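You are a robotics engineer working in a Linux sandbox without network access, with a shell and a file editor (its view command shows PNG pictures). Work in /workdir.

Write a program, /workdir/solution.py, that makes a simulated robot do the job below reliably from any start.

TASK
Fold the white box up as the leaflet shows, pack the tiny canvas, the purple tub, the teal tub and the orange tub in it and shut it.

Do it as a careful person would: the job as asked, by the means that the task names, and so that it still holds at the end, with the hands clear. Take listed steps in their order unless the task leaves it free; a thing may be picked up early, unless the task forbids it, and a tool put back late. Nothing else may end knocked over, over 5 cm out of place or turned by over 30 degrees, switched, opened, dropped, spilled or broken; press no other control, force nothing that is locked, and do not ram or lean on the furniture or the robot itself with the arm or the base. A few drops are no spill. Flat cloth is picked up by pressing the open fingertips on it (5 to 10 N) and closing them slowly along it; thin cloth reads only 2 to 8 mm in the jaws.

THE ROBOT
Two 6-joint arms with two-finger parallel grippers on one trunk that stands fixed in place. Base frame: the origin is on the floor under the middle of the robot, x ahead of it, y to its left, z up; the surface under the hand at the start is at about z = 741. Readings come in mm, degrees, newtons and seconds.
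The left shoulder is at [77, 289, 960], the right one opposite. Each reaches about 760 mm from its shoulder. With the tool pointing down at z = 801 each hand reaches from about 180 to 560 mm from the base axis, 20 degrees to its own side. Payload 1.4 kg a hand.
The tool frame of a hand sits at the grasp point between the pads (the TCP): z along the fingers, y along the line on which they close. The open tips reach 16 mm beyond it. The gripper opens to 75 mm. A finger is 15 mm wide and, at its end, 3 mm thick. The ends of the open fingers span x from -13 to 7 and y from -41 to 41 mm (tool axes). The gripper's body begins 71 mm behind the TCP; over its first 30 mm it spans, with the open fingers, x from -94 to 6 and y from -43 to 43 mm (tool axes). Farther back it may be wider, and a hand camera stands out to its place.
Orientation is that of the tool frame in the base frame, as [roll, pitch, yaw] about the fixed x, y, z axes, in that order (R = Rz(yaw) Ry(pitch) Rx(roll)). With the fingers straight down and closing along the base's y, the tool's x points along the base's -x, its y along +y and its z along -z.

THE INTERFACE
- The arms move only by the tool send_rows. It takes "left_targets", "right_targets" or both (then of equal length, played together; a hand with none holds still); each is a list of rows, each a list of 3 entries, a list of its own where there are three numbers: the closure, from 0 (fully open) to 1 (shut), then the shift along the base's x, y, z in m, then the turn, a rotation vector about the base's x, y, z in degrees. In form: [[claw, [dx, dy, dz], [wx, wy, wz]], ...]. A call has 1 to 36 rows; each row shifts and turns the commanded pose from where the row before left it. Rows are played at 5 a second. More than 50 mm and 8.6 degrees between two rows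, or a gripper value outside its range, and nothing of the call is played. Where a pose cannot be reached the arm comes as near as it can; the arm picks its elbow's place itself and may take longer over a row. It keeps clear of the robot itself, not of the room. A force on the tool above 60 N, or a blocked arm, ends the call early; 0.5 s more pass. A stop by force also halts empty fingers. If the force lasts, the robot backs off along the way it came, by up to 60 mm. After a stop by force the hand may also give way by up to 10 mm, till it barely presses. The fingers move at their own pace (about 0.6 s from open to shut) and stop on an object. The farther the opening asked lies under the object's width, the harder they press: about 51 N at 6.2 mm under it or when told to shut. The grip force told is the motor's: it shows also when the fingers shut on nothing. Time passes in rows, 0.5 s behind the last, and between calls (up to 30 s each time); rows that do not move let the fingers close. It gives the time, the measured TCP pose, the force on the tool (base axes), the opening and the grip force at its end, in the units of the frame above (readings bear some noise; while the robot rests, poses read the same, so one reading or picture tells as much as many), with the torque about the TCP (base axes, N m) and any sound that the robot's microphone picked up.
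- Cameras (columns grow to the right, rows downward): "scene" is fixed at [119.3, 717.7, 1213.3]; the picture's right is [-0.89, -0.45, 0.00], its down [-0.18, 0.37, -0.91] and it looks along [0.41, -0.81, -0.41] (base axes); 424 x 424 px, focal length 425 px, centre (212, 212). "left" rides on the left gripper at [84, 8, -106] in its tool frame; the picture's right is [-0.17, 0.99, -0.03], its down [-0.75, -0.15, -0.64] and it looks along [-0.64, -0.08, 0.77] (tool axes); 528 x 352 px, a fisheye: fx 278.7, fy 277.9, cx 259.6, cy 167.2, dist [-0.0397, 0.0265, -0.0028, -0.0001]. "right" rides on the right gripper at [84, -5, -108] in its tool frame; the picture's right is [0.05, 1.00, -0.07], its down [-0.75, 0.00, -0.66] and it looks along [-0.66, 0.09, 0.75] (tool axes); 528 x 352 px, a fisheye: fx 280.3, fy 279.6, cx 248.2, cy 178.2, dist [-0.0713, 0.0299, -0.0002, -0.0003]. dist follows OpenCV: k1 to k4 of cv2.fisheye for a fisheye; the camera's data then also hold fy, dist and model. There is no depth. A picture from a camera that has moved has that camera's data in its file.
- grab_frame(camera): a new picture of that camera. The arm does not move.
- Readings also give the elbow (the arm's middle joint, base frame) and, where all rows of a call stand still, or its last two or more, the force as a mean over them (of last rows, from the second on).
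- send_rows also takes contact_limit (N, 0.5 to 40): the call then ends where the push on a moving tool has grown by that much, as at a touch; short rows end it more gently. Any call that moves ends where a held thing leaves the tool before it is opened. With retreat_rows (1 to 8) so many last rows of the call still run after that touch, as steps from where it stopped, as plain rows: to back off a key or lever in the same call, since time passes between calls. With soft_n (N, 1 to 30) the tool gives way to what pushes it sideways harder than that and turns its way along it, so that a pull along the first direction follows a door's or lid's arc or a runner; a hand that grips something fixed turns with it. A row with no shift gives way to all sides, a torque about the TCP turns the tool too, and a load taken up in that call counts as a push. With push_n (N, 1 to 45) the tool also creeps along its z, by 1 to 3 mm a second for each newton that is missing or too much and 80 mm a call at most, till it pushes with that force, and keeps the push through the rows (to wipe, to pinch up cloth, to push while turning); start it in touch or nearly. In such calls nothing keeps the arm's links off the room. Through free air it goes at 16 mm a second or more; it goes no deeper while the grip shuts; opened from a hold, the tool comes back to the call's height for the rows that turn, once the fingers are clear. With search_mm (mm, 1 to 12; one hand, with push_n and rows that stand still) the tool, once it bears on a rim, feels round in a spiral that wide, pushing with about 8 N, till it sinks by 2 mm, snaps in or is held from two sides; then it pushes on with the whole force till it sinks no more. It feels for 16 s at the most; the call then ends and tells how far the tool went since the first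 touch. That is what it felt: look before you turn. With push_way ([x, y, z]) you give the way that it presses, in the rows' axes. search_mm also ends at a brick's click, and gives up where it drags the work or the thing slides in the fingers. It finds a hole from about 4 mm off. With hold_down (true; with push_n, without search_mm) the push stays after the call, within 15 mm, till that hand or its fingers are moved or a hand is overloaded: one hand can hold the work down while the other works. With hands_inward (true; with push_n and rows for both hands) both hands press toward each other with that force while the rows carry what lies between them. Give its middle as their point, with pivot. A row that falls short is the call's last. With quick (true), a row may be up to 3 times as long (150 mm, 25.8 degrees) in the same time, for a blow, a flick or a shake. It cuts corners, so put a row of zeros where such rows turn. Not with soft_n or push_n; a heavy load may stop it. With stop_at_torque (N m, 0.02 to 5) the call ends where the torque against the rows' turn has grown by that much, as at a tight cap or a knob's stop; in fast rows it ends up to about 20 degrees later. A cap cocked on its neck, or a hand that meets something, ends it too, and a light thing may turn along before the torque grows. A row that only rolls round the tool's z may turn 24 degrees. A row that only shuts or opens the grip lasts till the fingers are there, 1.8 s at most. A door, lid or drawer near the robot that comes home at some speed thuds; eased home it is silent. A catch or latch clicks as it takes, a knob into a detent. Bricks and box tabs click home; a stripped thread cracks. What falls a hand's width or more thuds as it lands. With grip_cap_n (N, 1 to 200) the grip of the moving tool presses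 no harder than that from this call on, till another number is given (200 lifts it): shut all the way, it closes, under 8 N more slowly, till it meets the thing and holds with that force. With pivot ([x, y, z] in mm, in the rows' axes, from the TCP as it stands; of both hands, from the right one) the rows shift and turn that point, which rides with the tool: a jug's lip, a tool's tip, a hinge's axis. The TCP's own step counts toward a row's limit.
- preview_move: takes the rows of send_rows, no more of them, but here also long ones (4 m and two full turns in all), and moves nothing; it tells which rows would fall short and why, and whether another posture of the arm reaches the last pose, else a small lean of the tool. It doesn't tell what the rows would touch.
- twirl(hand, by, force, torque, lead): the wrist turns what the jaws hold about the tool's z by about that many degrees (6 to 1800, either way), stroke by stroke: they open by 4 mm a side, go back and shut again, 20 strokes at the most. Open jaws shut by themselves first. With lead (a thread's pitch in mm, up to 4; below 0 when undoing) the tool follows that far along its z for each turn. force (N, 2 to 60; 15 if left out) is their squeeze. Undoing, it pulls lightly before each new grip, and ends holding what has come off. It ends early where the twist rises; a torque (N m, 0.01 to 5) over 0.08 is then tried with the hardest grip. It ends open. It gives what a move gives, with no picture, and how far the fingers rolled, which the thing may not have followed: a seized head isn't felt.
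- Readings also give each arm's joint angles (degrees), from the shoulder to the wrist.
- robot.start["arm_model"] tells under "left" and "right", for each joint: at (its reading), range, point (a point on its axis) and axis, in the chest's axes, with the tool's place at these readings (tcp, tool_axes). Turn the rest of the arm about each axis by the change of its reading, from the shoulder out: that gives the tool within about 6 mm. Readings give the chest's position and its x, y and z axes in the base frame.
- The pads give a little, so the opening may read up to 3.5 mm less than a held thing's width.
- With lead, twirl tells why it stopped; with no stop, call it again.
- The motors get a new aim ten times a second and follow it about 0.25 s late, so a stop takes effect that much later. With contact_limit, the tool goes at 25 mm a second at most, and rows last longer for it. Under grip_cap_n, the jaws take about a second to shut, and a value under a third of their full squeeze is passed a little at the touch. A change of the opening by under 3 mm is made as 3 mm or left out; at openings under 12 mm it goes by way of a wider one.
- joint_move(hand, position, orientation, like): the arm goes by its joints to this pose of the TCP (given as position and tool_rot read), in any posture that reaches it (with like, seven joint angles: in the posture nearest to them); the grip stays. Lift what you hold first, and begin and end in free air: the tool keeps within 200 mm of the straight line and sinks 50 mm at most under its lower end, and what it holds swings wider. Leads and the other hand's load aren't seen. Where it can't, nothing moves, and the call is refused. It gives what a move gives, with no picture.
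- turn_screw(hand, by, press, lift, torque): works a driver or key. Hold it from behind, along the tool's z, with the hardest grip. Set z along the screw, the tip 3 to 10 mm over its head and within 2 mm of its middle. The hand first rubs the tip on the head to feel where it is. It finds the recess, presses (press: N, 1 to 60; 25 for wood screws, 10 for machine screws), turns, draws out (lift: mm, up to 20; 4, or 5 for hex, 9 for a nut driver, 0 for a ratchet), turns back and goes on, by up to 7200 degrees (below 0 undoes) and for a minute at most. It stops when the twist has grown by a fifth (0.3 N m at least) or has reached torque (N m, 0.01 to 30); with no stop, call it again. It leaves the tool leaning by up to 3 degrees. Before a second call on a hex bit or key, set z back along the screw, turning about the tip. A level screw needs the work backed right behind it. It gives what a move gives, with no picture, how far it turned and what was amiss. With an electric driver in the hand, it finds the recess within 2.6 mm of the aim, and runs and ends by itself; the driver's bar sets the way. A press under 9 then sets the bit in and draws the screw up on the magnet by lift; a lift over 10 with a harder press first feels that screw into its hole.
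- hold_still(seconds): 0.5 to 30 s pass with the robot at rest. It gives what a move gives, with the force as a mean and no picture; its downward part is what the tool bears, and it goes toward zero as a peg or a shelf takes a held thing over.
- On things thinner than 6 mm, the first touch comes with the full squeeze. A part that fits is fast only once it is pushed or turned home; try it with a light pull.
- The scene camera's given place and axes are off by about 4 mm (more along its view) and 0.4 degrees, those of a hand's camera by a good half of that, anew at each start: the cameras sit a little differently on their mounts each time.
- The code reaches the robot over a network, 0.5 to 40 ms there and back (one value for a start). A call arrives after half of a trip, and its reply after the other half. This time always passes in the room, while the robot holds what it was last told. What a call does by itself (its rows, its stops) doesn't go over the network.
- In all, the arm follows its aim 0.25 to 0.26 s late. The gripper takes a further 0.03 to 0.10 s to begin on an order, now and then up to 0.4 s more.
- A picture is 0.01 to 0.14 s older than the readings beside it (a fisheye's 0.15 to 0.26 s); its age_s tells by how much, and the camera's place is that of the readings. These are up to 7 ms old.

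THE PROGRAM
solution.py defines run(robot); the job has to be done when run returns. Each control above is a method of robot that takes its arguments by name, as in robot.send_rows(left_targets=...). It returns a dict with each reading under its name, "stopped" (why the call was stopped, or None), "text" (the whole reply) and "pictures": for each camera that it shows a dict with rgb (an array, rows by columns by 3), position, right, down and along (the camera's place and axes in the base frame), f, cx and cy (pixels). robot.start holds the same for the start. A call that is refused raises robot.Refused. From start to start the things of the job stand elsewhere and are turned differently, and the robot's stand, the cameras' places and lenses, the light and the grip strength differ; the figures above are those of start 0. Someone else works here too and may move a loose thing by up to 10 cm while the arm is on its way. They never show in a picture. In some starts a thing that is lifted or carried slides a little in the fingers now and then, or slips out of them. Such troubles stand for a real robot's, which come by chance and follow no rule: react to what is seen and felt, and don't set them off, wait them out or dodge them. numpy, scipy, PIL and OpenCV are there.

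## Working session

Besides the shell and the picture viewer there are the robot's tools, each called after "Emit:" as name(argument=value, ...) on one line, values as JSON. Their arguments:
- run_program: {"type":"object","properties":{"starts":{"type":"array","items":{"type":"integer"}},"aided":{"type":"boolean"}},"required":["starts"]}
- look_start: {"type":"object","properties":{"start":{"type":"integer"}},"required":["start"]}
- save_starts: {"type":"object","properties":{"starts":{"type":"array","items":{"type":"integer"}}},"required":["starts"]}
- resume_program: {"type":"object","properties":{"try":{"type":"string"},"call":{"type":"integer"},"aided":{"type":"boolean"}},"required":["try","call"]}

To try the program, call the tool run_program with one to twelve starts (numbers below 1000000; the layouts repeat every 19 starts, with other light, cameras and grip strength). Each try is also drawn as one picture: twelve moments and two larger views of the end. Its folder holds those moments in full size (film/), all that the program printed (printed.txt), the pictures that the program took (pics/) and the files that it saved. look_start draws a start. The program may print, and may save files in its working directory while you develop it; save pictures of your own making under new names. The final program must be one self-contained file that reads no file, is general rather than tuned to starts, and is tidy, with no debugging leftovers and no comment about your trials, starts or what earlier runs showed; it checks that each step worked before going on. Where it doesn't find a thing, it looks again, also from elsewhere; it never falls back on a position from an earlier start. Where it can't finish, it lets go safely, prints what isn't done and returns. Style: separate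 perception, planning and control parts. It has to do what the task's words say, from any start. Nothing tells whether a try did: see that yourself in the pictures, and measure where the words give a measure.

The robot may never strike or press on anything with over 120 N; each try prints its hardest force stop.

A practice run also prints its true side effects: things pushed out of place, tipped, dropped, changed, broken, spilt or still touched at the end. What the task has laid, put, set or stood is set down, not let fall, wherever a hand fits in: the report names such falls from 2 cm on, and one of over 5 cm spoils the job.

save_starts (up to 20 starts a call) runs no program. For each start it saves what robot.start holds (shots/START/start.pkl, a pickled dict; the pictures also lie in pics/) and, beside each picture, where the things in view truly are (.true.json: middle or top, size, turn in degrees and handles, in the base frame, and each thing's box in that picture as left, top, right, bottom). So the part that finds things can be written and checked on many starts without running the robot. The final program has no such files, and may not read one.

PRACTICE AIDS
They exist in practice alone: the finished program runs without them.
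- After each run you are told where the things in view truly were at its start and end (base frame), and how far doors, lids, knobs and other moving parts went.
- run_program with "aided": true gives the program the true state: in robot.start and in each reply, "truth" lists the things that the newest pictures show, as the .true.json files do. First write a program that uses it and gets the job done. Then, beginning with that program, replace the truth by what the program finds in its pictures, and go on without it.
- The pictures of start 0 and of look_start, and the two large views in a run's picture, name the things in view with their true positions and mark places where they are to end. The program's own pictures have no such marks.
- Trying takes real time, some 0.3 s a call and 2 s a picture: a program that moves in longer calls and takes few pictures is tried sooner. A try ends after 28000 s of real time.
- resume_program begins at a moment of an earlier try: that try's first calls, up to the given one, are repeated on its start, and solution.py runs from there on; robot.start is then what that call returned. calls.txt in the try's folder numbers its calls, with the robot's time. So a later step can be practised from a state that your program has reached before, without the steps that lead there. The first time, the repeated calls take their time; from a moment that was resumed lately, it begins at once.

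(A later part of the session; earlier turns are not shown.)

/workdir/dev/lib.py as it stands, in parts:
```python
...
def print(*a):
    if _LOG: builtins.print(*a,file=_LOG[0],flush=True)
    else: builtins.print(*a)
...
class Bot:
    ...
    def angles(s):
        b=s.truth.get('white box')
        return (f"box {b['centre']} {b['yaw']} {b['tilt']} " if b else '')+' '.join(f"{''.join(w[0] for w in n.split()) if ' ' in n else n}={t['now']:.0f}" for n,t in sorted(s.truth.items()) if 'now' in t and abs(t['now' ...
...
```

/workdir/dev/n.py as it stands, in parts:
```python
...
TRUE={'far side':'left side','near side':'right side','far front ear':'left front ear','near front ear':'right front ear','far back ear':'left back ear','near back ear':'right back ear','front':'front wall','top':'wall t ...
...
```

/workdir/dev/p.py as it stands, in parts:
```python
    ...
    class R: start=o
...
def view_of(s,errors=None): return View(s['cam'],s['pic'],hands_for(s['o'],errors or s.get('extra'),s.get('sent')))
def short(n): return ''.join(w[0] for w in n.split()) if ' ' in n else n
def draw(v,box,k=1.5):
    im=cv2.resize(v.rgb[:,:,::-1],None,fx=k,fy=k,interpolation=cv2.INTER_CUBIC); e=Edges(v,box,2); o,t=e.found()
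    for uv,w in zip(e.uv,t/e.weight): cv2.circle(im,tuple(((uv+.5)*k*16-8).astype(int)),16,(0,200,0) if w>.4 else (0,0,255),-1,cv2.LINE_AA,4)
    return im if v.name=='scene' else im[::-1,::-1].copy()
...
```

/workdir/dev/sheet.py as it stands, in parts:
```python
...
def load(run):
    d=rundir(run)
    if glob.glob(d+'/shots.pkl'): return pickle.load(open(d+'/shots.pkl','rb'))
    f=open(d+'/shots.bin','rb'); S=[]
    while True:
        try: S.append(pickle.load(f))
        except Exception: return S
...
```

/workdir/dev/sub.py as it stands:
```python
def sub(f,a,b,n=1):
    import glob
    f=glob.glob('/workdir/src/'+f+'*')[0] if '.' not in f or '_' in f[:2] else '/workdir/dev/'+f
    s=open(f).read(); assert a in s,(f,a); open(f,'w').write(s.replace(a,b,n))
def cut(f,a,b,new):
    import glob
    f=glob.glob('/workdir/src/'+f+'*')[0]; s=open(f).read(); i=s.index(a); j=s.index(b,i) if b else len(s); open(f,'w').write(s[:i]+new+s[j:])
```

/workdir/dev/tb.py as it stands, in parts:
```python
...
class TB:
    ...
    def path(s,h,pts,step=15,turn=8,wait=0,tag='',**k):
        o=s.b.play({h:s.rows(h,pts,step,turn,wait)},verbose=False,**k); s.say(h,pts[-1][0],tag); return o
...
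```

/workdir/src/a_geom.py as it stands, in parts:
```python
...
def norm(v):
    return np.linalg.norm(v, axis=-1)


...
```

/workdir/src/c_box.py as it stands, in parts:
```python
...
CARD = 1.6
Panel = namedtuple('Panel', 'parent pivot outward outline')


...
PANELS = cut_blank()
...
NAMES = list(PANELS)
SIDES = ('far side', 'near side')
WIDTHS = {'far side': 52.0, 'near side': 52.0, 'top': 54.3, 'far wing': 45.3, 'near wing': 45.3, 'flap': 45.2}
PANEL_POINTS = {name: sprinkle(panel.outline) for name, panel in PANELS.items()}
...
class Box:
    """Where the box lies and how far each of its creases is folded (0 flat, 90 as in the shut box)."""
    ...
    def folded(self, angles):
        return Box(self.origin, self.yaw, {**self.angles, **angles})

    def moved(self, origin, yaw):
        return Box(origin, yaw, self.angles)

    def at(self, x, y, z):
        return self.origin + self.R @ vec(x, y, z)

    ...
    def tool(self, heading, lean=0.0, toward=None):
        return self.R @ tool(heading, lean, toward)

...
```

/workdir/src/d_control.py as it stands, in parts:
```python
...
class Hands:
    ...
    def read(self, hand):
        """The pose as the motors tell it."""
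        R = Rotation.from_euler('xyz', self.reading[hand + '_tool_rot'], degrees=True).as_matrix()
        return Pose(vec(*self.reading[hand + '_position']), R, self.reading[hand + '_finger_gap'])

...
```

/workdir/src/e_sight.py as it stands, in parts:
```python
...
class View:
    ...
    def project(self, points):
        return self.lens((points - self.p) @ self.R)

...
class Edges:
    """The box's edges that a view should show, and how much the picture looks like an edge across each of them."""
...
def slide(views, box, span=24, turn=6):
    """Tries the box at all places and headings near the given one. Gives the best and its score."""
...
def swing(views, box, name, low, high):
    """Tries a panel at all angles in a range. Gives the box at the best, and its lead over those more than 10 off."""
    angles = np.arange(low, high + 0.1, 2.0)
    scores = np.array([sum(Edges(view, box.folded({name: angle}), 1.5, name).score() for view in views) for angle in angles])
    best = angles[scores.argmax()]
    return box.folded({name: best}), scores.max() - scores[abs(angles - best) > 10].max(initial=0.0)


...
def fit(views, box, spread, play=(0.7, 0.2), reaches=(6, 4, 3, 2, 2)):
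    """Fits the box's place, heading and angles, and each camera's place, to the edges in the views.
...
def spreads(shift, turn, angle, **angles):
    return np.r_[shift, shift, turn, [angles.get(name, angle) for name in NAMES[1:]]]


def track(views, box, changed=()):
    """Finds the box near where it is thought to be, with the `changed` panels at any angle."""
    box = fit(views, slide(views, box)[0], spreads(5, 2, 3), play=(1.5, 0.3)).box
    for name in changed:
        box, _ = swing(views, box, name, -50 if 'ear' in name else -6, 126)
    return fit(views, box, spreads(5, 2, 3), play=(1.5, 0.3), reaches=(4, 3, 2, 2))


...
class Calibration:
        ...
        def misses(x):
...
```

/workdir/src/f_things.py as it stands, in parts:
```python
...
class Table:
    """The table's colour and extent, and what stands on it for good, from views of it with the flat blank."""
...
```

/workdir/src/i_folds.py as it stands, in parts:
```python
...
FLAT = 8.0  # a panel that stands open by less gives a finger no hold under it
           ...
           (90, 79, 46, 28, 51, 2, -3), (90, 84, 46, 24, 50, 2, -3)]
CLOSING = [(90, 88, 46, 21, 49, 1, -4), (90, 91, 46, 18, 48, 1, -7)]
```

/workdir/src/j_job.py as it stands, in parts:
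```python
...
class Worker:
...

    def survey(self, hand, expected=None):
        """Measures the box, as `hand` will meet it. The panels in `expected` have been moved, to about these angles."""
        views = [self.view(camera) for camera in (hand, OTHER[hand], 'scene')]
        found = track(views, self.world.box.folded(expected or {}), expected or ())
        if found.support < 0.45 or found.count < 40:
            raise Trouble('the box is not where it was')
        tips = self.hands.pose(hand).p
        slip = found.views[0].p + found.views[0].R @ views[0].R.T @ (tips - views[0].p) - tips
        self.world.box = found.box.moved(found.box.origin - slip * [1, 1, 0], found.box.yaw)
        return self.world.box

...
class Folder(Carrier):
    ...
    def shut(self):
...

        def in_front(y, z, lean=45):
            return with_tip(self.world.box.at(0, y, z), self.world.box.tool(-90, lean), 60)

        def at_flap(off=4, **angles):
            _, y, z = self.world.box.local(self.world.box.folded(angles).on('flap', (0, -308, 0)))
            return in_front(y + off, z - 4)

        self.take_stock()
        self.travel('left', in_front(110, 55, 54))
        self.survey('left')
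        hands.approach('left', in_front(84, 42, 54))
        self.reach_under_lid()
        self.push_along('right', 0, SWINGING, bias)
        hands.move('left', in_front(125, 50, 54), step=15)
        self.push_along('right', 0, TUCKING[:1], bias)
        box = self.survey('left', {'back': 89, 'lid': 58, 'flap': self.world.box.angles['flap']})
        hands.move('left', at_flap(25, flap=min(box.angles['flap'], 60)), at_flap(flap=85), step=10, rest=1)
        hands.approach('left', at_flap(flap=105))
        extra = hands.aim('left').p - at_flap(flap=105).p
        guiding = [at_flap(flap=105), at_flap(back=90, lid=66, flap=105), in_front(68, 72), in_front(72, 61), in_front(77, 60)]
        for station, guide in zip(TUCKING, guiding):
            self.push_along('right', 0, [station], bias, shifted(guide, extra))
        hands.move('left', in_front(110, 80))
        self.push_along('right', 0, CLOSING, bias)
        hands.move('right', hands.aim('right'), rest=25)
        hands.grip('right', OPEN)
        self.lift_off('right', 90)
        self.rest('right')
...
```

```bash
cd /workdir/dev; cat > /tmp/e.py <<'E'
from sub import *
sub('j',"def in_front(y, z, lean=45):","def in_front(y, z):"); sub('j',"self.world.box.tool(-90, lean), 60)","self.world.box.tool(-90, 52), 60)"); sub('j',", 54))","))",9); sub('j',"in_front(125, 50, 54)","in_front(125, 50)")
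sub('j',"at_flap(back=90, lid=66, flap=105), in_front(68, 72), in_front(72, 61), in_front(77, 60)]","in_front(63, 80), in_front(65, 67), in_front(70, 61), in_front(76, 60)]")
sub('i',"(90, 91, 46, 18, 48, 1, -7)","(90, 90, 46, 19, 48, 1, -5)")
E
python3 - < /tmp/e.py; grep -n "in_front(" ../src/j_job.py; ./dr | sed -E 's/\| (work|draw)[^|]*//g'; cat ../src/e_sight.py
```

```text
528:        def in_front(y, z):
533:            return in_front(y + off, z - 4)
536:        self.travel('left', in_front(110, 55))
538:        hands.approach('left', in_front(84, 42))
541:        hands.move('left', in_front(125, 50), step=15)
547:        guiding = [at_flap(flap=105), in_front(63, 80), in_front(65, 67), in_front(70, 61), in_front(76, 60)]
550:        hands.move('left', in_front(110, 80))
0 | calls | 351 | END #351 t0 real 17
1 | calls | 343 | END #343 t0 real 19
2 | calls | 326 | END #326 t0 real 16
4 | calls | 346 | END #346 t0 real 18
5 | calls | 335 | END #335 t0 real 15
7 | calls | 347 | END #347 t0 real 17
9 | calls | 344 | END #344 t0 real 14
10 | calls | 346 | END #346 t0 real 18
13 | calls | 351 | END #351 t0 real 18
15 | calls | 359 | END #359 t0 real 16
16 | calls | 350 | END #350 t0 real 21
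17 | calls | 339 | END #339 t0 real 14


# ============================================================================= perception: cameras

def sample(image, uv):
    """The image's values at fractional pixels; 0 outside it."""
    rows = uv.reshape(-1, uv.shape[-2], 2).astype(np.float32)
    return cv2.remap(image, rows, None, cv2.INTER_LINEAR).reshape(uv.shape[:-1] + image.shape[2:])


class View:
    """One picture, with its camera's true place and the parts of the robot that may stand in its way."""

    def __init__(self, name, picture, hands):
        self.name, self.rgb = name, np.asarray(picture['rgb'])
        self.focal, self.centre = vec(picture['f'], picture.get('fy', picture['f'])), vec(picture['cx'], picture['cy'])
        self.fisheye = picture.get('dist')
        u, _, vt = np.linalg.svd(np.c_[picture['right'], picture['down'], picture['along']])
        self.mount = vec(*picture['position']), u @ vt
        self.arm = hands.arms.get(name)
        if self.arm:
            p, R, self.gap = hands.read(name)
            self.mount = (self.mount[0] - p) @ R, R.T @ self.mount[1]
            self.joints = self.arm.loaded_joints(p, R, hands.sent[name])
        self.locate(hands)
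        self.bulk = np.vstack([hands.arms[hand].capsules(hands.pose(hand))[:9 if hand == name else None] for hand in HANDS])
        self.smooth = cv2.GaussianBlur(self.rgb.astype(np.float32), (0, 0), 0.8)
        tones = self.smooth @ np.float32([[0, 0.8], [0.2, 0.2], [0.8, 0]]) + 10
        level = cv2.blur(cv2.dilate(tones, np.ones((7, 7))), (5, 5))
        self.slopes = np.dstack([np.gradient(tones, axis=axis) / level for axis in (1, 0)])

    def locate(self, hands):
        self.p, self.R = self.place(self.arm.errors if self.arm else hands.scene_errors)

    def place(self, errors):
        """The camera's position and axes, given the errors of what it stands on."""
        shift, turn = errors[-6:-3], rot(errors[-3:])
        p, R = self.arm.bent(*self.joints, errors) if self.arm else (np.zeros(3), np.eye(3))
        return p + R @ (self.mount[0] + shift), R @ turn @ self.mount[1]

    def lens(self, points):
        if self.fisheye is None:
            return points[..., :2] / np.maximum(points[..., 2:], 1e-6) * self.focal + self.centre
        radius = np.maximum(np.hypot(points[..., 0], points[..., 1]), 1e-9)
        return points[..., :2] * (self.bend(np.arctan2(radius, points[..., 2])) / radius)[..., None] * self.focal + self.centre

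    def bend(self, angle):
        k, square = self.fisheye, np.minimum(angle ** 2, 2.0)
        return angle * (1 + square * (k[0] + square * (k[1] + square * (k[2] + square * k[3]))))

    def project(self, points):
        return self.lens((points - self.p) @ self.R)

    def rays(self, uv):
        flat = (uv - self.centre) / self.focal
        radius = np.maximum(norm(flat), 1e-9)[..., None]
        angles = np.linspace(0, 1.5, 301)
        angle = np.arctan(radius) if self.fisheye is None else np.interp(radius, self.bend(angles), angles)
        return np.concatenate([flat * np.sin(angle) / radius, np.cos(angle)], -1) @ self.R.T

    def on_level(self, uv, z):
        rays = self.rays(uv)
        return self.p + rays * (z - self.p[2]) / np.minimum(rays[..., 2:], -0.02)

    def frames(self, uv, border=4):
        """Which pixels lie inside the picture and inside a fisheye's circle."""
        size = vec(*self.rgb.shape[1::-1])
        inside = ((uv > border) & (uv < size - border)).all(-1)
        return inside if self.fisheye is None else inside & (norm((uv - self.centre) / self.focal) < 1.0)

    def sees(self, points):
        """Which points are in the picture and not behind the robot."""
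        seen = self.frames(self.project(points))
        clear = segment_distance(self.p, points[seen, None], self.bulk[:, :3], self.bulk[:, 3:6]) - self.bulk[:, 6]
        seen[seen] = clear.min(1) > 1.0
        return seen


# ================================================================================= perception: box

class Edges:
    """The box's edges that a view should show, and how much the picture looks like an edge across each of them."""

    STEP = 0.5

    def __init__(self, view, box, reach, panel='floor'):
        frames = [box.frame(name) for name in NAMES]
        index = np.flatnonzero(CARRIES[NAMES.index(panel), RIM_PANEL])
        R, t = (np.array(column)[RIM_PANEL[index]] for column in zip(*frames))
        points = np.einsum('nij,nj->ni', R, RIM_PLACE[index]) + t
        facing = np.sign((R[:, :, 2] * (view.p - points)).sum(1))
        points += R[:, :, 2] * facing[:, None] * CARD / 2
        folded = vec(*box.angles.values())[RIM_CREASE[index]] > 35
        keep = (RIM_CREASE[index] < 0) | (folded & (facing < 0))
        keep[keep] = view.sees(points[keep])
        keep[keep] = ~box.hides(points[keep], view.p)
        self.index, self.points, R = index[keep], points[keep], R[keep]
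        self.panel = RIM_PANEL[self.index]
        outward = np.einsum('nij,nj->ni', R, RIM_OUTWARD[self.index])
        self.uv = view.project(self.points)
        per_mm = np.stack([view.project(self.points + axis * 0.1) - self.uv for axis in (X, Y, Z)], -1) * 10
        along = np.einsum('nij,nj->ni', per_mm, np.cross(R[:, :, 2], outward)) * facing[keep, None]
        self.weight = np.minimum(1.0, norm(along) * RIM_SPACING / 4)
        self.across = unit(along)[:, ::-1] * [-1, 1]
        self.pixels_per_mm = np.einsum('ni,nij->nj', self.across, per_mm)
        self.offsets = np.arange(-reach, reach + 0.1, self.STEP)
        self.evidence = np.zeros((0, len(self.offsets)))
        if keep.any():
            uv = self.uv[:, None] + self.offsets[:, None] * self.across[:, None]
            # A cut edge that faces the camera is a dark band; beyond it, or beyond an averted one, anything may show.
            band = np.maximum(-CARD * facing[keep] * (self.pixels_per_mm * R[:, :, 2]).sum(1), 0)
            darker = -self.change(view, uv, along)[..., 0]
            beyond = self.change(view, uv + (band[:, None] * self.across)[:, None], along)
            beyond = np.maximum(abs(beyond).max(-1), beyond[..., 1] - beyond[..., 0])
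            strength = 0.6 * np.maximum(darker, 0) + 0.5 * beyond
            self.evidence = strength / (strength + 0.04)

    def change(self, view, uv, along):
        """The change per pixel of the picture's bluish and reddish tones across the edges, less that along them."""
        slopes = sum(sample(view.slopes, uv + along[:, None] * k) for k in (-3, -1, 1, 3)).reshape(uv.shape + (2,)) / 4
        across, lengthwise = (np.einsum('ni,nkit->nkt', way, slopes) for way in (self.across, unit(along)))
        return np.sign(across) * np.maximum(abs(across) - 0.7 * abs(lengthwise), 0)

    def score(self):
        return float(self.weight @ (self.evidence.max(1) - 0.42))

    def found(self):
        """For each point, how many pixels off the edge was found, and how far that can be trusted."""
        reach = self.offsets[-1]
        peaks = self.evidence[:, 1:-1] * (self.evidence[:, 1:-1] >= np.maximum(self.evidence[:, :-2], self.evidence[:, 2:]))
        rows, best = np.arange(len(peaks)), (peaks * (1 - 0.3 * abs(self.offsets[1:-1]) / reach)).argmax(1)
        before, at, after = (self.evidence[rows, best + k] for k in range(3))
        offset = self.offsets[best + 1] + self.STEP * np.clip((before - after) / 2 / np.minimum(before - 2 * at + after, -1e-6), -1, 1)
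        trust = np.clip((peaks[rows, best] - 0.3) / 0.35, 0, 1) / (1 + (offset / max(0.8, reach / 4)) ** 2)
        return offset, self.weight * trust

    def per_degree(self, pivot, axis):
        return np.radians((np.cross(axis, self.points - pivot) * self.pixels_per_mm).sum(1))


def slide(views, box, span=24, turn=6):
    """Tries the box at all places and headings near the given one. Gives the best and its score."""
    grid = np.array(list(product(np.arange(-span, span + 1, 2.0), np.arange(-span, span + 1, 2.0), np.arange(-turn, turn + 0.1, 0.75))))
    scores = np.zeros(len(grid))
    for view in views:
        edges = Edges(view, box, 2 * span + 10)
        evidence = ndimage.maximum_filter1d(edges.evidence[::2], 7, axis=1)
        evidence = evidence - evidence.mean(1, keepdims=True)
        moves = np.c_[edges.pixels_per_mm[:, :2], edges.per_degree(box.origin, Z)][::2]
        columns = np.clip(((grid @ moves.T + edges.offsets[-1]) / Edges.STEP + 0.5).astype(int), 0, len(edges.offsets) - 1)
        scores += evidence[np.arange(len(moves)), columns] @ edges.weight[::2]
    x, y, yaw = grid[(scores - 0.03 * norm(grid * [1, 1, 3])).argmax()]
    return box.moved(box.origin + vec(x, y, 0), box.yaw + yaw), scores.max()


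def swing(views, box, name, low, high):
    """Tries a panel at all angles in a range. Gives the box at the best, and its lead over those more than 10 off."""
    angles = np.arange(low, high + 0.1, 2.0)
    scores = np.array([sum(Edges(view, box.folded({name: angle}), 1.5, name).score() for view in views) for angle in angles])
    best = angles[scores.argmax()]
    return box.folded({name: best}), scores.max() - scores[abs(angles - best) > 10].max(initial=0.0)


Fit = namedtuple('Fit', 'box views covariance support count')


def fit(views, box, spread, play=(0.7, 0.2), reaches=(6, 4, 3, 2, 2)):
    """Fits the box's place, heading and angles, and each camera's place, to the edges in the views.

    `spread` tells how far x, y, the heading and each panel's angle may be off; `play` the same for a camera.
    """
    views = [copy(view) for view in views]
    prior = np.diag(np.r_[spread, np.tile(np.repeat(play, 3), len(views))] ** -2.0)
    total, own = np.zeros(len(prior)), len(spread)
    for reach in reaches:
        normal, pull, hits, count = prior.copy(), -prior @ total, 0.0, 1e-6
        for k, view in enumerate(views):
            edges = Edges(view, box, reach)
            offset, trust = edges.found()
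            slopes = np.zeros((len(offset), len(prior)))
            slopes[:, :3] = np.c_[edges.pixels_per_mm[:, :2], edges.per_degree(box.origin, Z)]
            for j, name in enumerate(NAMES[1:], 1):
                slopes[:, 2 + j] = edges.per_degree(*box.hinge(name)) * CARRIES[j, edges.panel]
            slopes[:, own + 6 * k:][:, :6] = -np.c_[edges.pixels_per_mm, np.transpose([edges.per_degree(view.p, a) for a in (X, Y, Z)])]
            normal += slopes.T * trust @ slopes
            pull += slopes.T @ (trust * offset)
            hits, count = hits + trust.sum(), count + edges.weight.sum()
        step = np.linalg.solve(normal, pull)
        total += step
        box = Box(box.origin + vec(*step[:2], 0), box.yaw + step[2], {name: box.angles[name] + a for name, a in zip(NAMES[1:], step[3:own])})
        for view, change in zip(views, step[own:].reshape(-1, 6)):
            view.p, view.R = view.p + change[:3], rot(change[3:]) @ view.R
    return Fit(box, views, np.linalg.inv(normal), hits / count, hits)


def spreads(shift, turn, angle, **angles):
    return np.r_[shift, shift, turn, [angles.get(name, angle) for name in NAMES[1:]]]


def track(views, box, changed=()):
    """Finds the box near where it is thought to be, with the `changed` panels at any angle."""
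    box = fit(views, slide(views, box)[0], spreads(5, 2, 3), play=(1.5, 0.3)).box
    for name in changed:
        box, _ = swing(views, box, name, -50 if 'ear' in name else -6, 126)
    return fit(views, box, spreads(5, 2, 3), play=(1.5, 0.3), reaches=(4, 3, 2, 2))


CELL = 4.0
GROUND = np.stack(np.meshgrid(np.arange(60, 900, CELL), np.arange(-760, 700, CELL), indexing='ij'), -1)


def ground_at(z):
    return np.dstack([GROUND, np.full(GROUND.shape[:2], z)])


def cell_of(points):
    """The column and row in the table's map."""
    return ((points[..., :2] - GROUND[0, 0]) / CELL)[..., ::-1]


def footprint(box):
    mask = np.zeros(GROUND.shape[:2], np.uint8)
    for name, panel in PANELS.items():
        cv2.fillPoly(mask, [np.round(cell_of(box.on(name, panel.outline))).astype(np.int32)], 1)
    return mask > 0


def distance_to(mask):
    return ndimage.distance_transform_edt(~mask) * CELL


def tint(colours):
    """A colour without its brightness: red and blue against green, as logarithms."""
    logs = np.log(colours + 6.0)
    return logs[..., ::2] - logs[..., 1:2]


def from_above(view, z):
    """The picture laid onto the table's map, and which cells it shows."""
    points = ground_at(z)
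    return sample(view.smooth, view.project(points)), view.sees(points)


def find_blank(views, z):
    """Looks all over the table for the flat blank: its shape in white, with wood round it."""
    whiteness = np.zeros(GROUND.shape[:2], np.float32)
    ahead = (abs(GROUND - [440, 0]) < [220, 380]).all(-1)
    for view in views:
        colours, seen = from_above(view, z)
        warmth, lit = tint(colours) @ [1, -1], seen & (colours.max(-1) > 70)
        if (lit & ahead).sum() > 2000:
            white, wood = np.percentile(warmth[lit & ahead], [5, 80])
            whiteness += lit * np.clip((white + wood - 2 * warmth) / max(wood - white, 0.3) * 2, -1, 1)
    best, middle = None, GROUND[105, 180]
    for yaw in range(-180, 180, 2):
        shape = footprint(Box((*middle, z), yaw))[5:206, 80:281]
        pattern = (shape & (distance_to(~shape) < 30)).astype(np.float32) - (~shape & (distance_to(shape) < 26))
        match = cv2.filter2D(whiteness, -1, pattern, borderType=cv2.BORDER_CONSTANT)
        if best is None or match.max() > best[0]:
            best = match.max(), Box((*GROUND[np.unravel_index(match.argmax(), match.shape)], z), yaw)
    return best[1]


# ========================================================================= perception: calibration

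SEEN_TIPS = np.array([(6.3, -38.75, 15.5), (6.3, 38.75, 15.5)])


def find_tip(view, tip):
    """The pixel of an open finger's tip, or None where its dark wedge doesn't stand out."""
    at, behind = view.lens((np.array([tip, tip + [-8, np.sign(tip[1]) * 1.5, -5]]) - view.mount[0]) @ view.mount[1])
    up = unit(behind - at)
    aside = vec(up[1], -up[0])
    columns, rows = np.meshgrid(np.arange(-24, 24.1, 0.25), np.arange(-22, 34, 0.25))
    patch = sample(view.rgb.max(2).astype(np.float32), at + columns[..., None] * aside + rows[..., None] * up)
    patch = cv2.GaussianBlur(patch, (0, 0), 2)
    dark, light = np.percentile(patch[-40:], 15), np.median(patch[:40])
    if light < dark * 1.6 + 15:
        return None
    for _ in range(2):
        labels, _ = ndimage.label(patch < (dark + light) / 2)
        if not labels[-1].any():
            return None
        finger = labels == np.bincount(labels[-1])[1:].argmax() + 1
        width = finger.sum(1)
        end = np.argmax(width >= 8)
        if not 16 <= end < len(width) - 50:
            return None
        middle = max(int(np.flatnonzero(finger[end + 6]).mean()), 10)
        light = np.median(patch[end - 16:end - 8, middle - 10:middle + 10])
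        dark = np.median(patch[end + 16:end + 32][finger[end + 16:end + 32]])
    if not (16 < width[end + 10] < 42 and 36 < width[end + 40] < 80):
        return None
    return at + columns[0][finger[end + 6]].mean() * aside + rows[end, 0] * up


class Calibration:
    """Learns the errors of the arms and cameras from pictures of the flat blank, whose shape is known."""

    def __init__(self, hands):
        self.hands, self.blanks, self.sightings, self.tips = hands, [], [], {hand: [] for hand in HANDS}

    def add(self, view):
        """Finds where a camera stands against the blank as it lies now."""
        blank, _ = slide([view], self.blanks[-1])
        found = fit([view], blank, spreads(0.01, 0.01, 0.01, **{name: 2 for name in NAMES if blank.angles[name] > 8}), play=(30, 5), reaches=(14, 10, 8, 6, 4, 3, 2, 2))
        if found.support < 0.55 or found.count < 45:
            return False
        doubt = found.covariance[-6:, -6:] * 0.7 + np.diag([0.35] * 3 + [0.08] * 3) ** 2
        self.sightings.append((view, len(self.blanks) - 1, blank.local(found.views[0].p), blank.R.T @ found.views[0].R,
                               np.linalg.inv(np.linalg.cholesky(doubt))))
        tips = [find_tip(view, tip) for tip in SEEN_TIPS] if view.arm and view.gap > OPEN - 0.5 else [None]
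        if all(tip is not None for tip in tips):
            self.tips[view.name].append((view, tips))
        return True

    def solve(self):
        """Sets the errors that explain all sightings best, and gives the blank as it lies now."""
        parts = {'left': slice(0, 22), 'right': slice(22, 44), 'scene': slice(44, 50)}
        places = np.ravel([(*blank.origin, blank.yaw) for blank in self.blanks])
        mean = np.r_[Arm.ERROR_MEAN, Arm.ERROR_MEAN, np.zeros(6), places]
        spread = np.r_[Arm.ERROR_SPREAD, Arm.ERROR_SPREAD, [5] * 3, [0.4] * 3, np.full(len(places), 30)]

        def misses(x):
            out, blanks = [(x - mean) / spread], [Box(place[:3], place[3]) for place in x[50:].reshape(-1, 4)]
            for view, number, p, R, weights in self.sightings:
                true_p, true_R = view.place(x[parts[view.name]])
                out.append(weights @ np.r_[true_p - blanks[number].at(*p), turn_of(true_R @ (blanks[number].R @ R).T)])
            for hand in filter(self.tips.get, HANDS):
                view, errors = self.tips[hand][0][0], x[parts[hand]]
                pixels = view.lens((SEEN_TIPS - view.mount[0] - errors[-6:-3]) @ rot(errors[-3:]) @ view.mount[1])
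                out.append((pixels - np.median([tips for _, tips in self.tips[hand]], 0)).ravel() / 0.15)
            return np.concatenate(out)

        first = np.r_[self.hands.arms['left'].errors, self.hands.arms['right'].errors, self.hands.scene_errors, places]
        x = least_squares(misses, first, loss='soft_l1', f_scale=2, x_scale=spread, ftol=1e-4).x
        self.hands.arms['left'].errors, self.hands.arms['right'].errors, self.hands.scene_errors = (x[part] for part in parts.values())
        self.blanks = [blank.moved(place[:3], place[3]) for blank, place in zip(self.blanks, x[50:].reshape(-1, 4))]
        self.misses = misses(x)[len(x):]
        return self.blanks[-1]
```

```bash
cd /workdir/dev; cat sheet.py | head -30; du -sh ../runs/06[4-7]*/shots.bin | tr '\n' ' '; df -h /tmp | tail -1; cat > mkdata.py <<'E'
exec(open('/workdir/dev/p.py').read())
import os,zlib,base64
os.makedirs('/tmp/sv',exist_ok=True)
def recs(f):
    with open(f,'rb') as g:
        while 1:
            try: yield pickle.load(g)
            except Exception: return
for d in sys.argv[1:]:
    name=os.path.basename(d).replace('_start','_')[1:]; S=list(recs(d+'/shots.bin'))
    f=sorted(glob.glob(d+'/state_*'),key=os.path.getsize)[-1]; table=pickle.loads(zlib.decompress(base64.b64decode(open(f).read().split()[1])))['table']
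    for r in recs(d+'/surveys.bin'):
        r['S']=S[r['k']-3:r['k']]; r['tag']=r['S'][0]['tag']; r['table']={k:table[k] for k in ('card','wood','edges','level')}; pickle.dump(r,open(f"/tmp/sv/{name}_{r['k']:03d}.pkl",'wb'))
E
python3 mkdata.py ../runs/06[4-7]*; ls /tmp/sv | wc -l
```

```text
import sys,pickle,cv2,numpy as np,glob
def load(run):
    d=rundir(run)
    if glob.glob(d+'/shots.pkl'): return pickle.load(open(d+'/shots.pkl','rb'))
    f=open(d+'/shots.bin','rb'); S=[]
    while True:
        try: S.append(pickle.load(f))
        except Exception: return S
def rundir(run):
    run=str(run); r,_,st=run.partition(':')
    if r=='last': r=max(int(s.split('/')[-1].split('_')[0]) for s in glob.glob('/workdir/runs/*'))
    return sorted(glob.glob(f'/workdir/runs/{int(r):03d}_start{st or "*"}'))[0]
def tile(ims,cols):
    H=max(i.shape[0] for i in ims);W=max(i.shape[1] for i in ims)
    rows=(len(ims)+cols-1)//cols; out=np.zeros((rows*H,cols*W,3),np.uint8)
    for k,i in enumerate(ims): out[k//cols*H:k//cols*H+i.shape[0],k%cols*W:k%cols*W+i.shape[1]]=i
    return out
if __name__=='__main__':
    S=load(sys.argv[1]); sel=eval(sys.argv[2]) if len(sys.argv)>2 and sys.argv[2]!='all' else range(len(S)); sc=float(sys.argv[3]) if len(sys.argv)>3 else 1
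    ims=[]
    for k in [k for k in sel if k<len(S)]:
        s=S[k]; im=s['pic']['rgb'][:,:,::-1]
        if s['cam']!='scene': im=im[::-1,::-1]
        else: im=im[72:]
        im=(255*(im/255.)**0.8).astype(np.uint8)
        im=cv2.resize(im,None,fx=sc,fy=sc,interpolation=cv2.INTER_CUBIC if sc>1 else cv2.INTER_AREA)
        cv2.putText(im,f"{k} #{s['n']} {s['cam']} {s['tag']}",(4,14),0,0.5,(0,255,255),1); ims.append(im)
    cv2.imwrite('/workdir/v/s.png',tile(ims,min(len(ims),max(1,int(1600/(528*sc))))))
86M	../runs/064_start0/shots.bin 84M	../runs/064_start11/shots.bin 33M	../runs/064_start2/shots.bin 101M	../runs/064_start4/shots.bin 29M	../runs/065_start1/shots.bin 32M	../runs/065_start15/shots.bin 53M	../runs/065_start2/shots.bin 57M	../runs/065_start7/shots.bin 85M	../runs/065_start9/shots.bin 43M	../runs/066_start0/shots.bin 113M	../runs/066_start1/shots.bin 107M	../runs/066_start15/shots.bin 98M	../runs/066_start4/shots.bin 78M	../runs/066_start7/shots.bin 21M	../runs/067_start4/shots.bin /dev/vda        252G  5.2G   76G   7% /
415
```

```bash
cd /workdir/dev; cat > ev.py <<'E'
import os; os.environ['OMP_NUM_THREADS']='1'; os.environ['OPENBLAS_NUM_THREADS']='1'
exec(open('/workdir/dev/p.py').read()); cv2.setNumThreads(1)
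from multiprocessing import Pool
def rec(n):
    r=pickle.load(open(f'/tmp/sv/{n}.pkl','rb')); r['V']=[view_of(s) for s in r['S']]; t=r['t']=Box(*r['true']); b=Box(*r['before']) if r['before'] else t
    g=np.random.default_rng(r['k'])
    if 'draw' in r['tag']: b=b.moved(t.origin+g.normal(size=3)*[9,3,0],t.yaw+g.normal()*1.5)
    r['prior']=b; r['expected']=r['expected'] or {}; T=r['T']=Table.__new__(Table); T.__dict__=r['table']; return r
def A(b,n): return b.angles[n]+(n=='inner')*b.angles['top']
def one(n):
    r=rec(n); t0=time.time(); f=estimate(r); b,t=f.box,r['t']
    return dict(n=n,tag=r['tag'],exp=r['expected'],e=np.r_[(b.origin-t.origin)[:2],b.yaw-t.yaw],est={k:A(b,k) for k in NAMES},true={k:A(t,k) for k in NAMES},sup=f.support,count=f.count,dt=time.time()-t0,moved=norm(r['prior'].origin-t.origin))
def estimate(r): return track(r['V'],r['prior'].folded(r['expected']),r['expected'])
def names(pat='*'): return sorted(os.path.basename(f)[:-4] for f in glob.glob(f'/tmp/sv/{pat}.pkl'))
def report(R,lim=6):
    print(len(R),'dt',np.mean([r['dt'] for r in R]).round(2),'pose rms',np.sqrt(np.mean([r['e']**2 for r in R],0)),'bad',[(r['n'],*r['e'].round().astype(int).tolist(),round(r['sup'],2)) for r in R if norm(r['e']*[1,1,3])>7 or r['sup']<.45 or r['count']<40][:14])
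    for k in NAMES[1:]:
        if k=='top': continue
        E=[(r['est'][k]-r['true'][k],r) for r in R if k in r['exp']]; O=[(r['est'][k]-r['true'][k],r) for r in R if k not in r['exp']]
        F=lambda E:[f"{r['n']}:{r['true'][k]:.0f}{e:+.0f}" for e,r in sorted(E,key=lambda x:-abs(x[0])) if abs(e)>lim]
        print(short(k),len(E),f"med {np.median([e for e,_ in E] or [0]):.1f} mad {np.median([abs(e) for e,_ in E] or [0]):.1f} bad{len(F(E))}",*F(E)[:7],f'| other{len(F(O))}',*F(O)[:3])
if __name__=='__main__':
    for f in sys.argv[2:]: exec(open(f).read())
    with Pool(2) as p: R=p.map(one,names(sys.argv[1]),4)
    pickle.dump(R,open('/tmp/R.pkl','wb')); report(R)
E
time python3 ev.py '*' | sed 's/np.float64//g'
```

```text
415 dt 0.54 pose rms [1.1 6.1 0.2] bad [('64_0_086', -2, 2, 0, (0.45)), ('64_0_151', 2, -7, 0, (0.54)), ('64_0_154', -3, 3, -1, (0.37)), ('64_0_157', 0, -1, -1, (0.42)), ('64_11_157', 1, 12, 0, (0.61)), ('64_4_185', 4, -49, -1, (0.26)), ('65_9_102', -4, 3, 0, (0.43)), ('65_9_141', 0, 4, 0, (0.41)), ('66_15_197', 2, -111, -1, (0.19)), ('66_1_208', 2, -5, -1, (0.41)), ('67_4_040', -1, 12, 0, (0.62))]
front 8 med -1.5 mad 1.5 bad0 | other12 66_1_152:90-8 64_4_185:90+8 66_1_173:90-7
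inner 22 med -1.0 mad 1.4 bad3 64_0_098:179-49 66_15_122:179+6 66_4_117:179+6 | other54 67_4_003:179-16 66_1_191:179-14 66_4_120:179-14
back 24 med 2.0 mad 2.7 bad8 64_0_154:40+80 64_4_185:15+61 66_4_179:49+43 66_1_208:48+41 66_15_197:48+33 64_4_151:-3+18 64_0_137:10+16 | other0
lid 24 med 0.2 mad 2.8 bad10 65_9_141:-14+135 64_0_154:110-66 64_4_185:138-45 66_4_179:45+43 66_1_208:40-34 66_15_197:41+27 64_0_137:33-23 | other0
flap 41 med 0.6 mad 2.1 bad15 66_15_197:55-57 67_4_040:88-44 64_0_154:54-27 64_11_157:91-24 66_1_208:69+23 64_0_157:57-21 64_11_154:57-21 | other6 64_0_137:54+9 65_2_057:0-9 65_15_047:0+8
fs 63 med 0.4 mad 0.6 bad0 | other0
ffe 20 med 0.5 mad 0.5 bad0 | other1 64_11_119:90-7
fbe 21 med -0.2 mad 0.3 bad1 65_9_075:-15+17 | other4 64_4_185:172-89 67_4_024:90-9 64_0_157:94-8
fw 20 med 0.7 mad 1.0 bad1 64_4_127:3+14 | other5 64_4_185:-75+130 64_11_157:-13+84 64_0_157:-9+49
ns 74 med -0.0 mad 0.6 bad10 64_2_038:-0+37 64_2_047:-0+37 64_2_059:-0+35 64_2_056:-0+35 64_2_053:-0+35 64_2_044:-0+35 64_2_050:-0+35 | other0
nfe 20 med 0.6 mad 0.6 bad0 | other4 65_9_144:90-6 65_9_123:90-6 66_15_167:90-6
nbe 20 med 0.2 mad 0.3 bad0 | other4 64_0_154:169-79 64_4_182:147-57 64_4_185:172-25
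nw 24 med 1.0 mad 1.0 bad0 | other4 64_4_182:122-29 64_4_185:152-28 64_0_154:103-16
real	1m58.186s
user	3m46.345s
sys	0m4.702s
```

```bash
cd /workdir/dev; cat > sh.py <<'E'
__name__='x'; exec(open('/workdir/dev/ev.py').read())
mode=sys.argv[1]; ims=[]
for n in sys.argv[2:]:
    r=rec(n)
    if mode=='e': f=estimate(r); V,b=f.views,f.box
    else: V,b=r['V'],r['t']
    for v in V:
        im=draw(v,b,1) if mode!='r' else (v.rgb[:,:,::-1] if v.name=='scene' else v.rgb[::-1,::-1,::-1]).copy()
        if v.name=='scene':
            c=v.project(b.at(0,-60,30)).astype(int); im=draw(v,b,2) if mode!='r' else cv2.resize(im,None,fx=2,fy=2); x,y=np.clip(c*2-176,0,848-352); im=im[y:y+352,x:x+352].copy()
        cv2.putText(im,n+' '+v.name,(4,14),0,.5,(0,255,255),1); ims.append(im)
cv2.imwrite('/workdir/v/s.png',np.vstack([np.hstack(ims[i:i+3]) for i in range(0,len(ims),3)]))
E
python3 sh.py e 64_2_038 67_4_040 65_9_141 64_11_154
```

```text
(no output)
```

View /workdir/v/s.png

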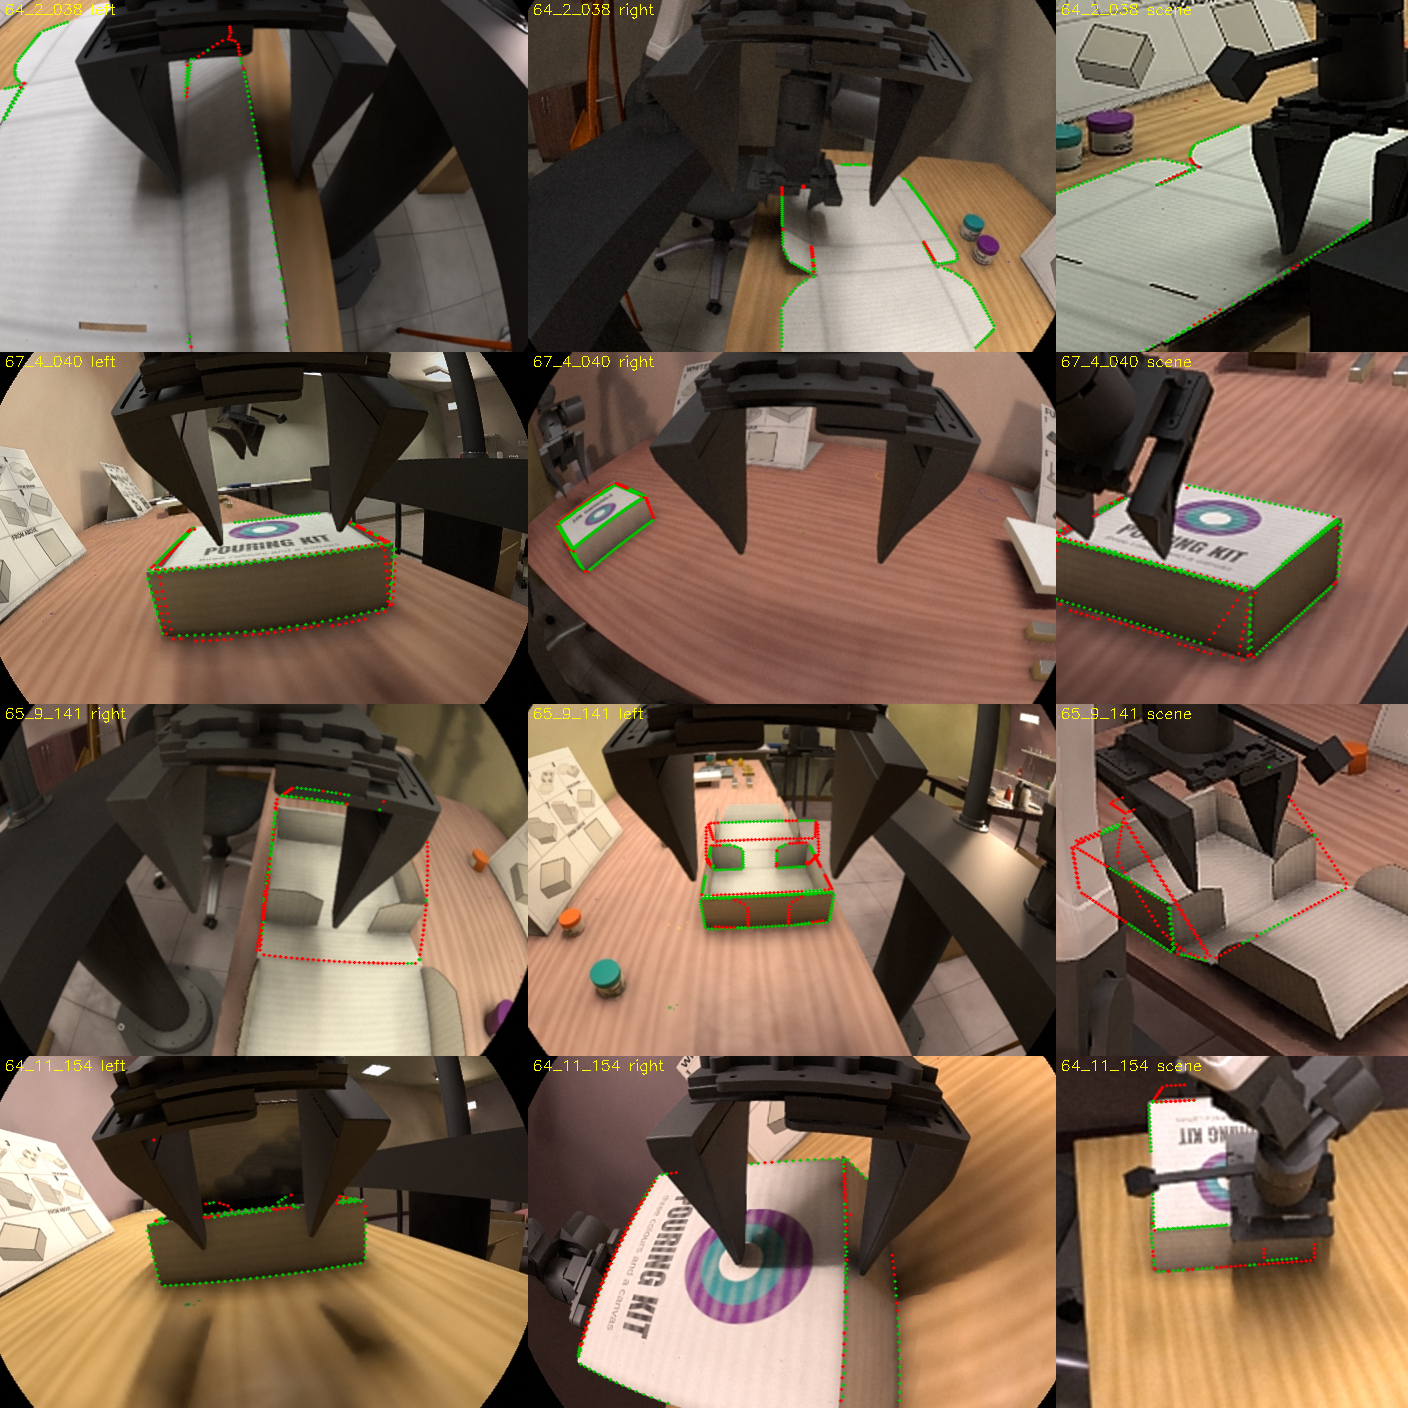

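```bash
cd /workdir/dev; ./py <<'E'
S=load('64:2'); print([(k,s['T']['right side']['now']) for k,s in enumerate(S) if 'right side' in s['T']][-12:],len(S)); print(list(S[37]['T']),list(S[36]['T']),list(S[35]['T']))
E
ls ../runs/064_start2; cat ../runs/064_start2/printed.txt | head -5
```

```text
[(11, -0.0), (12, -0.0), (13, -0.0), (14, -0.0), (15, -0.0), (18, -0.0), (19, -0.0), (20, -0.0), (21, -0.0), (22, -0.0), (23, -0.0), (24, -0.0)] 62
[] [] []
calls.txt
film
film.png
log.txt
pics
printed.txt
shots.bin
solution.py
state_fold_first_side.txt
state_look_round.txt
state_make_room.txt
surveys.bin
trace.txt
```

```bash
cd /workdir/dev; cat > /tmp/e.py <<'E'
from sub import *
cut('e','def swing(','Fit = ','''def swing(views, box, ranges, step=2.0):
    """Tries panels, each carried by the one before, at all angles in their ranges. Gives the box at the best."""
    def score(other):
        seen = sum(Edges(view, other, 0.75 * step, next(iter(ranges))).score() for view in views)
        return seen - 0.08 * sum(abs(other.angles[name] - box.angles[name]) for name in ranges)

    return max((box.folded(dict(zip(ranges, angles))) for angles in product(*(np.arange(*ends, step) for ends in ranges.values()))), key=score)


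''')
cut('e','def spreads(','CELL =','''def spreads(shift, turn, angles):
    return np.r_[shift, shift, turn, [angles.get(name, 0.01) for name in NAMES[1:]]]


def track(views, box, ranges):
    """Finds the box near where it is thought to be, with some panels anywhere in their ranges."""
    spread = spreads(5, 2, {**dict.fromkeys(box.loose(), 1.0), **dict.fromkeys(ranges, 4.0)})
    box = fit(views, slide(views, box)[0], spread, play=(1.5, 0.3)).box.folded({name: box.angles[name] for name in ranges})
    for name in ranges:
        if name == 'back':
            box = swing(views, box, {part: ranges[part] for part in ('back', 'lid')}, 4.0)
        elif name != 'lid':
            box = swing(views, box, {name: ranges[name]})
    return fit(views, box, spread, play=(1.5, 0.3), reaches=(5, 4, 3, 2, 2))


''')
sub('e',"spreads(0.01, 0.01, 0.01, **{name: 2 for name in NAMES if blank.angles[name] > 8})","spreads(0.01, 0.01, dict.fromkeys(blank.loose(), 2.0))")
sub('e',"        self.misses = misses(x)[len(x):]\n","")
s=open('../src/i_folds.py').read(); w=[l for l in s.split('\n') if l.startswith('FLAT')][0]; sub('i',w+'\n',''); sub('c',"Panel = named",w+"\nPanel = named")
sub('c',"WIDTHS =","LOCKED = dict.fromkeys(('front', 'top', 'inner', 'far front ear', 'near front ear', *SIDES), 90.0)  # once the tabs are home\nWIDTHS =")
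sub('c',"    def at(self",'''    def is_locked(self):
        return self.angles['front'] > 85 and self.angles['top'] + self.angles['inner'] > 170

    def loose(self):
        """The panels that neither lie on the table nor are held fast."""
        return [name for name in NAMES[1:] if max(self.angles[name], self.angles[PANELS[name].parent]) > FLAT / 2
                and name != 'top' and not (self.is_locked() and name in LOCKED)]

    def at(self''')
sub('ev.py',"def estimate(r): return track(r['V'],r['prior'].folded(r['expected']),r['expected'])",'''TRUE={'far side':'left side','near side':'right side','far front ear':'left front ear','near front ear':'right front ear','far back ear':'left back ear','near back ear':'right back ear','front':'front wall','top':'wall top','inner':'inner wall','back':'back wall','lid':'lid','flap':'lid flap','far wing':'left lid wing','near wing':'right lid wing','floor':'white box'}
def estimate(r):
    b,E=r['prior'],dict(r['expected'])
    if b.is_locked() or 'front' in E: b=b.folded(LOCKED); E={k:v for k,v in E.items() if k not in LOCKED}
    else: b=b.folded({'top':0,'inner':A(b,'inner')})
    if 'back' in E:
        E.pop('flap',0)
        if E['back']<80: E={'back':33,'lid':-2}
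        elif E['lid']>80: b=b.folded({'flap':90,'far wing':90,'near wing':90})
    return track(r['V'],b.folded(E),{n:(max(min(a,b.angles[n])-12,-50 if 'ear' in n or n=='lid' else 0),max(a,b.angles[n])+18) for n,a in E.items()})''')
sub('ev.py',"return dict(n=n,","return dict(fresh={k for k,v in TRUE.items() if any(v in s['T'] for s in r['S'])},n=n,")
sub('ev.py',"if k in r['exp']]","if k in r['exp'] and k in r['fresh']]"); sub('ev.py',"if k not in r['exp']]","if k not in r['exp'] and k in r['fresh']]")
sub('ev.py',"    for k in NAMES[1:]:","    print('support',np.percentile([100*r['sup'] for r in R],[0,1,3,10,50]),'count',np.percentile([r['count'] for r in R],[0,1,3,10,50]))\n    for k in NAMES[1:]:")
E
python3 - < /tmp/e.py; mkdir -p /tmp/sv/junk; mv /tmp/sv/64_0_15[47].pkl /tmp/sv/64_4_18[25].pkl /tmp/sv/junk; python3 ev.py '*' | sed 's/np.float64//g'
```

```text
411 dt 0.39 pose rms [1.  5.8 0.2] bad [('64_11_157', 1, 12, 0, (0.52)), ('65_9_102', -4, 2, 0, (0.42)), ('66_15_197', 4, -115, -2, (0.2)), ('66_1_208', 2, -5, -2, (0.31)), ('67_4_040', -1, 8, 0, (0.59))]
support [20.3 45.7 49.7 56.7 68. ] count [128.6 238.7 263.6 286.9 340.6]
front 8 med 0.5 mad 0.5 bad0 | other0
inner 22 med 0.8 mad 0.8 bad0 | other0
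back 14 med 0.2 mad 1.0 bad5 66_1_208:48+59 66_4_179:49+54 66_15_197:48+38 67_4_040:90+10 64_11_157:90+8 | other0
lid 20 med 0.1 mad 1.3 bad5 66_1_208:40+32 66_4_179:45+32 67_4_040:93-13 64_11_157:89-8 64_11_137:20-8 | other1 64_4_154:25+6
flap 34 med 0.1 mad 0.4 bad2 66_4_179:66+22 66_1_208:69+20 | other0
fs 63 med 0.2 mad 0.4 bad0 | other0
ffe 20 med 0.4 mad 0.4 bad2 64_0_071:-38+10 64_4_079:-35+8 | other0
fbe 21 med -0.2 mad 0.3 bad3 64_4_079:-36+44 65_9_075:-15+17 64_0_071:-39+10 | other2 64_0_080:87+11 66_4_176:91-6
fw 20 med 0.4 mad 0.8 bad0 | other4 64_11_157:-13+103 64_11_125:72+19 64_4_139:71+18
ns 64 med -0.1 mad 0.3 bad0 | other0
nfe 20 med 0.6 mad 0.6 bad2 64_4_082:-35+35 64_0_074:-29+28 | other0
nbe 20 med 0.2 mad 0.3 bad1 64_4_082:-35+36 | other0
nw 24 med 0.7 mad 0.7 bad0 | other0
```

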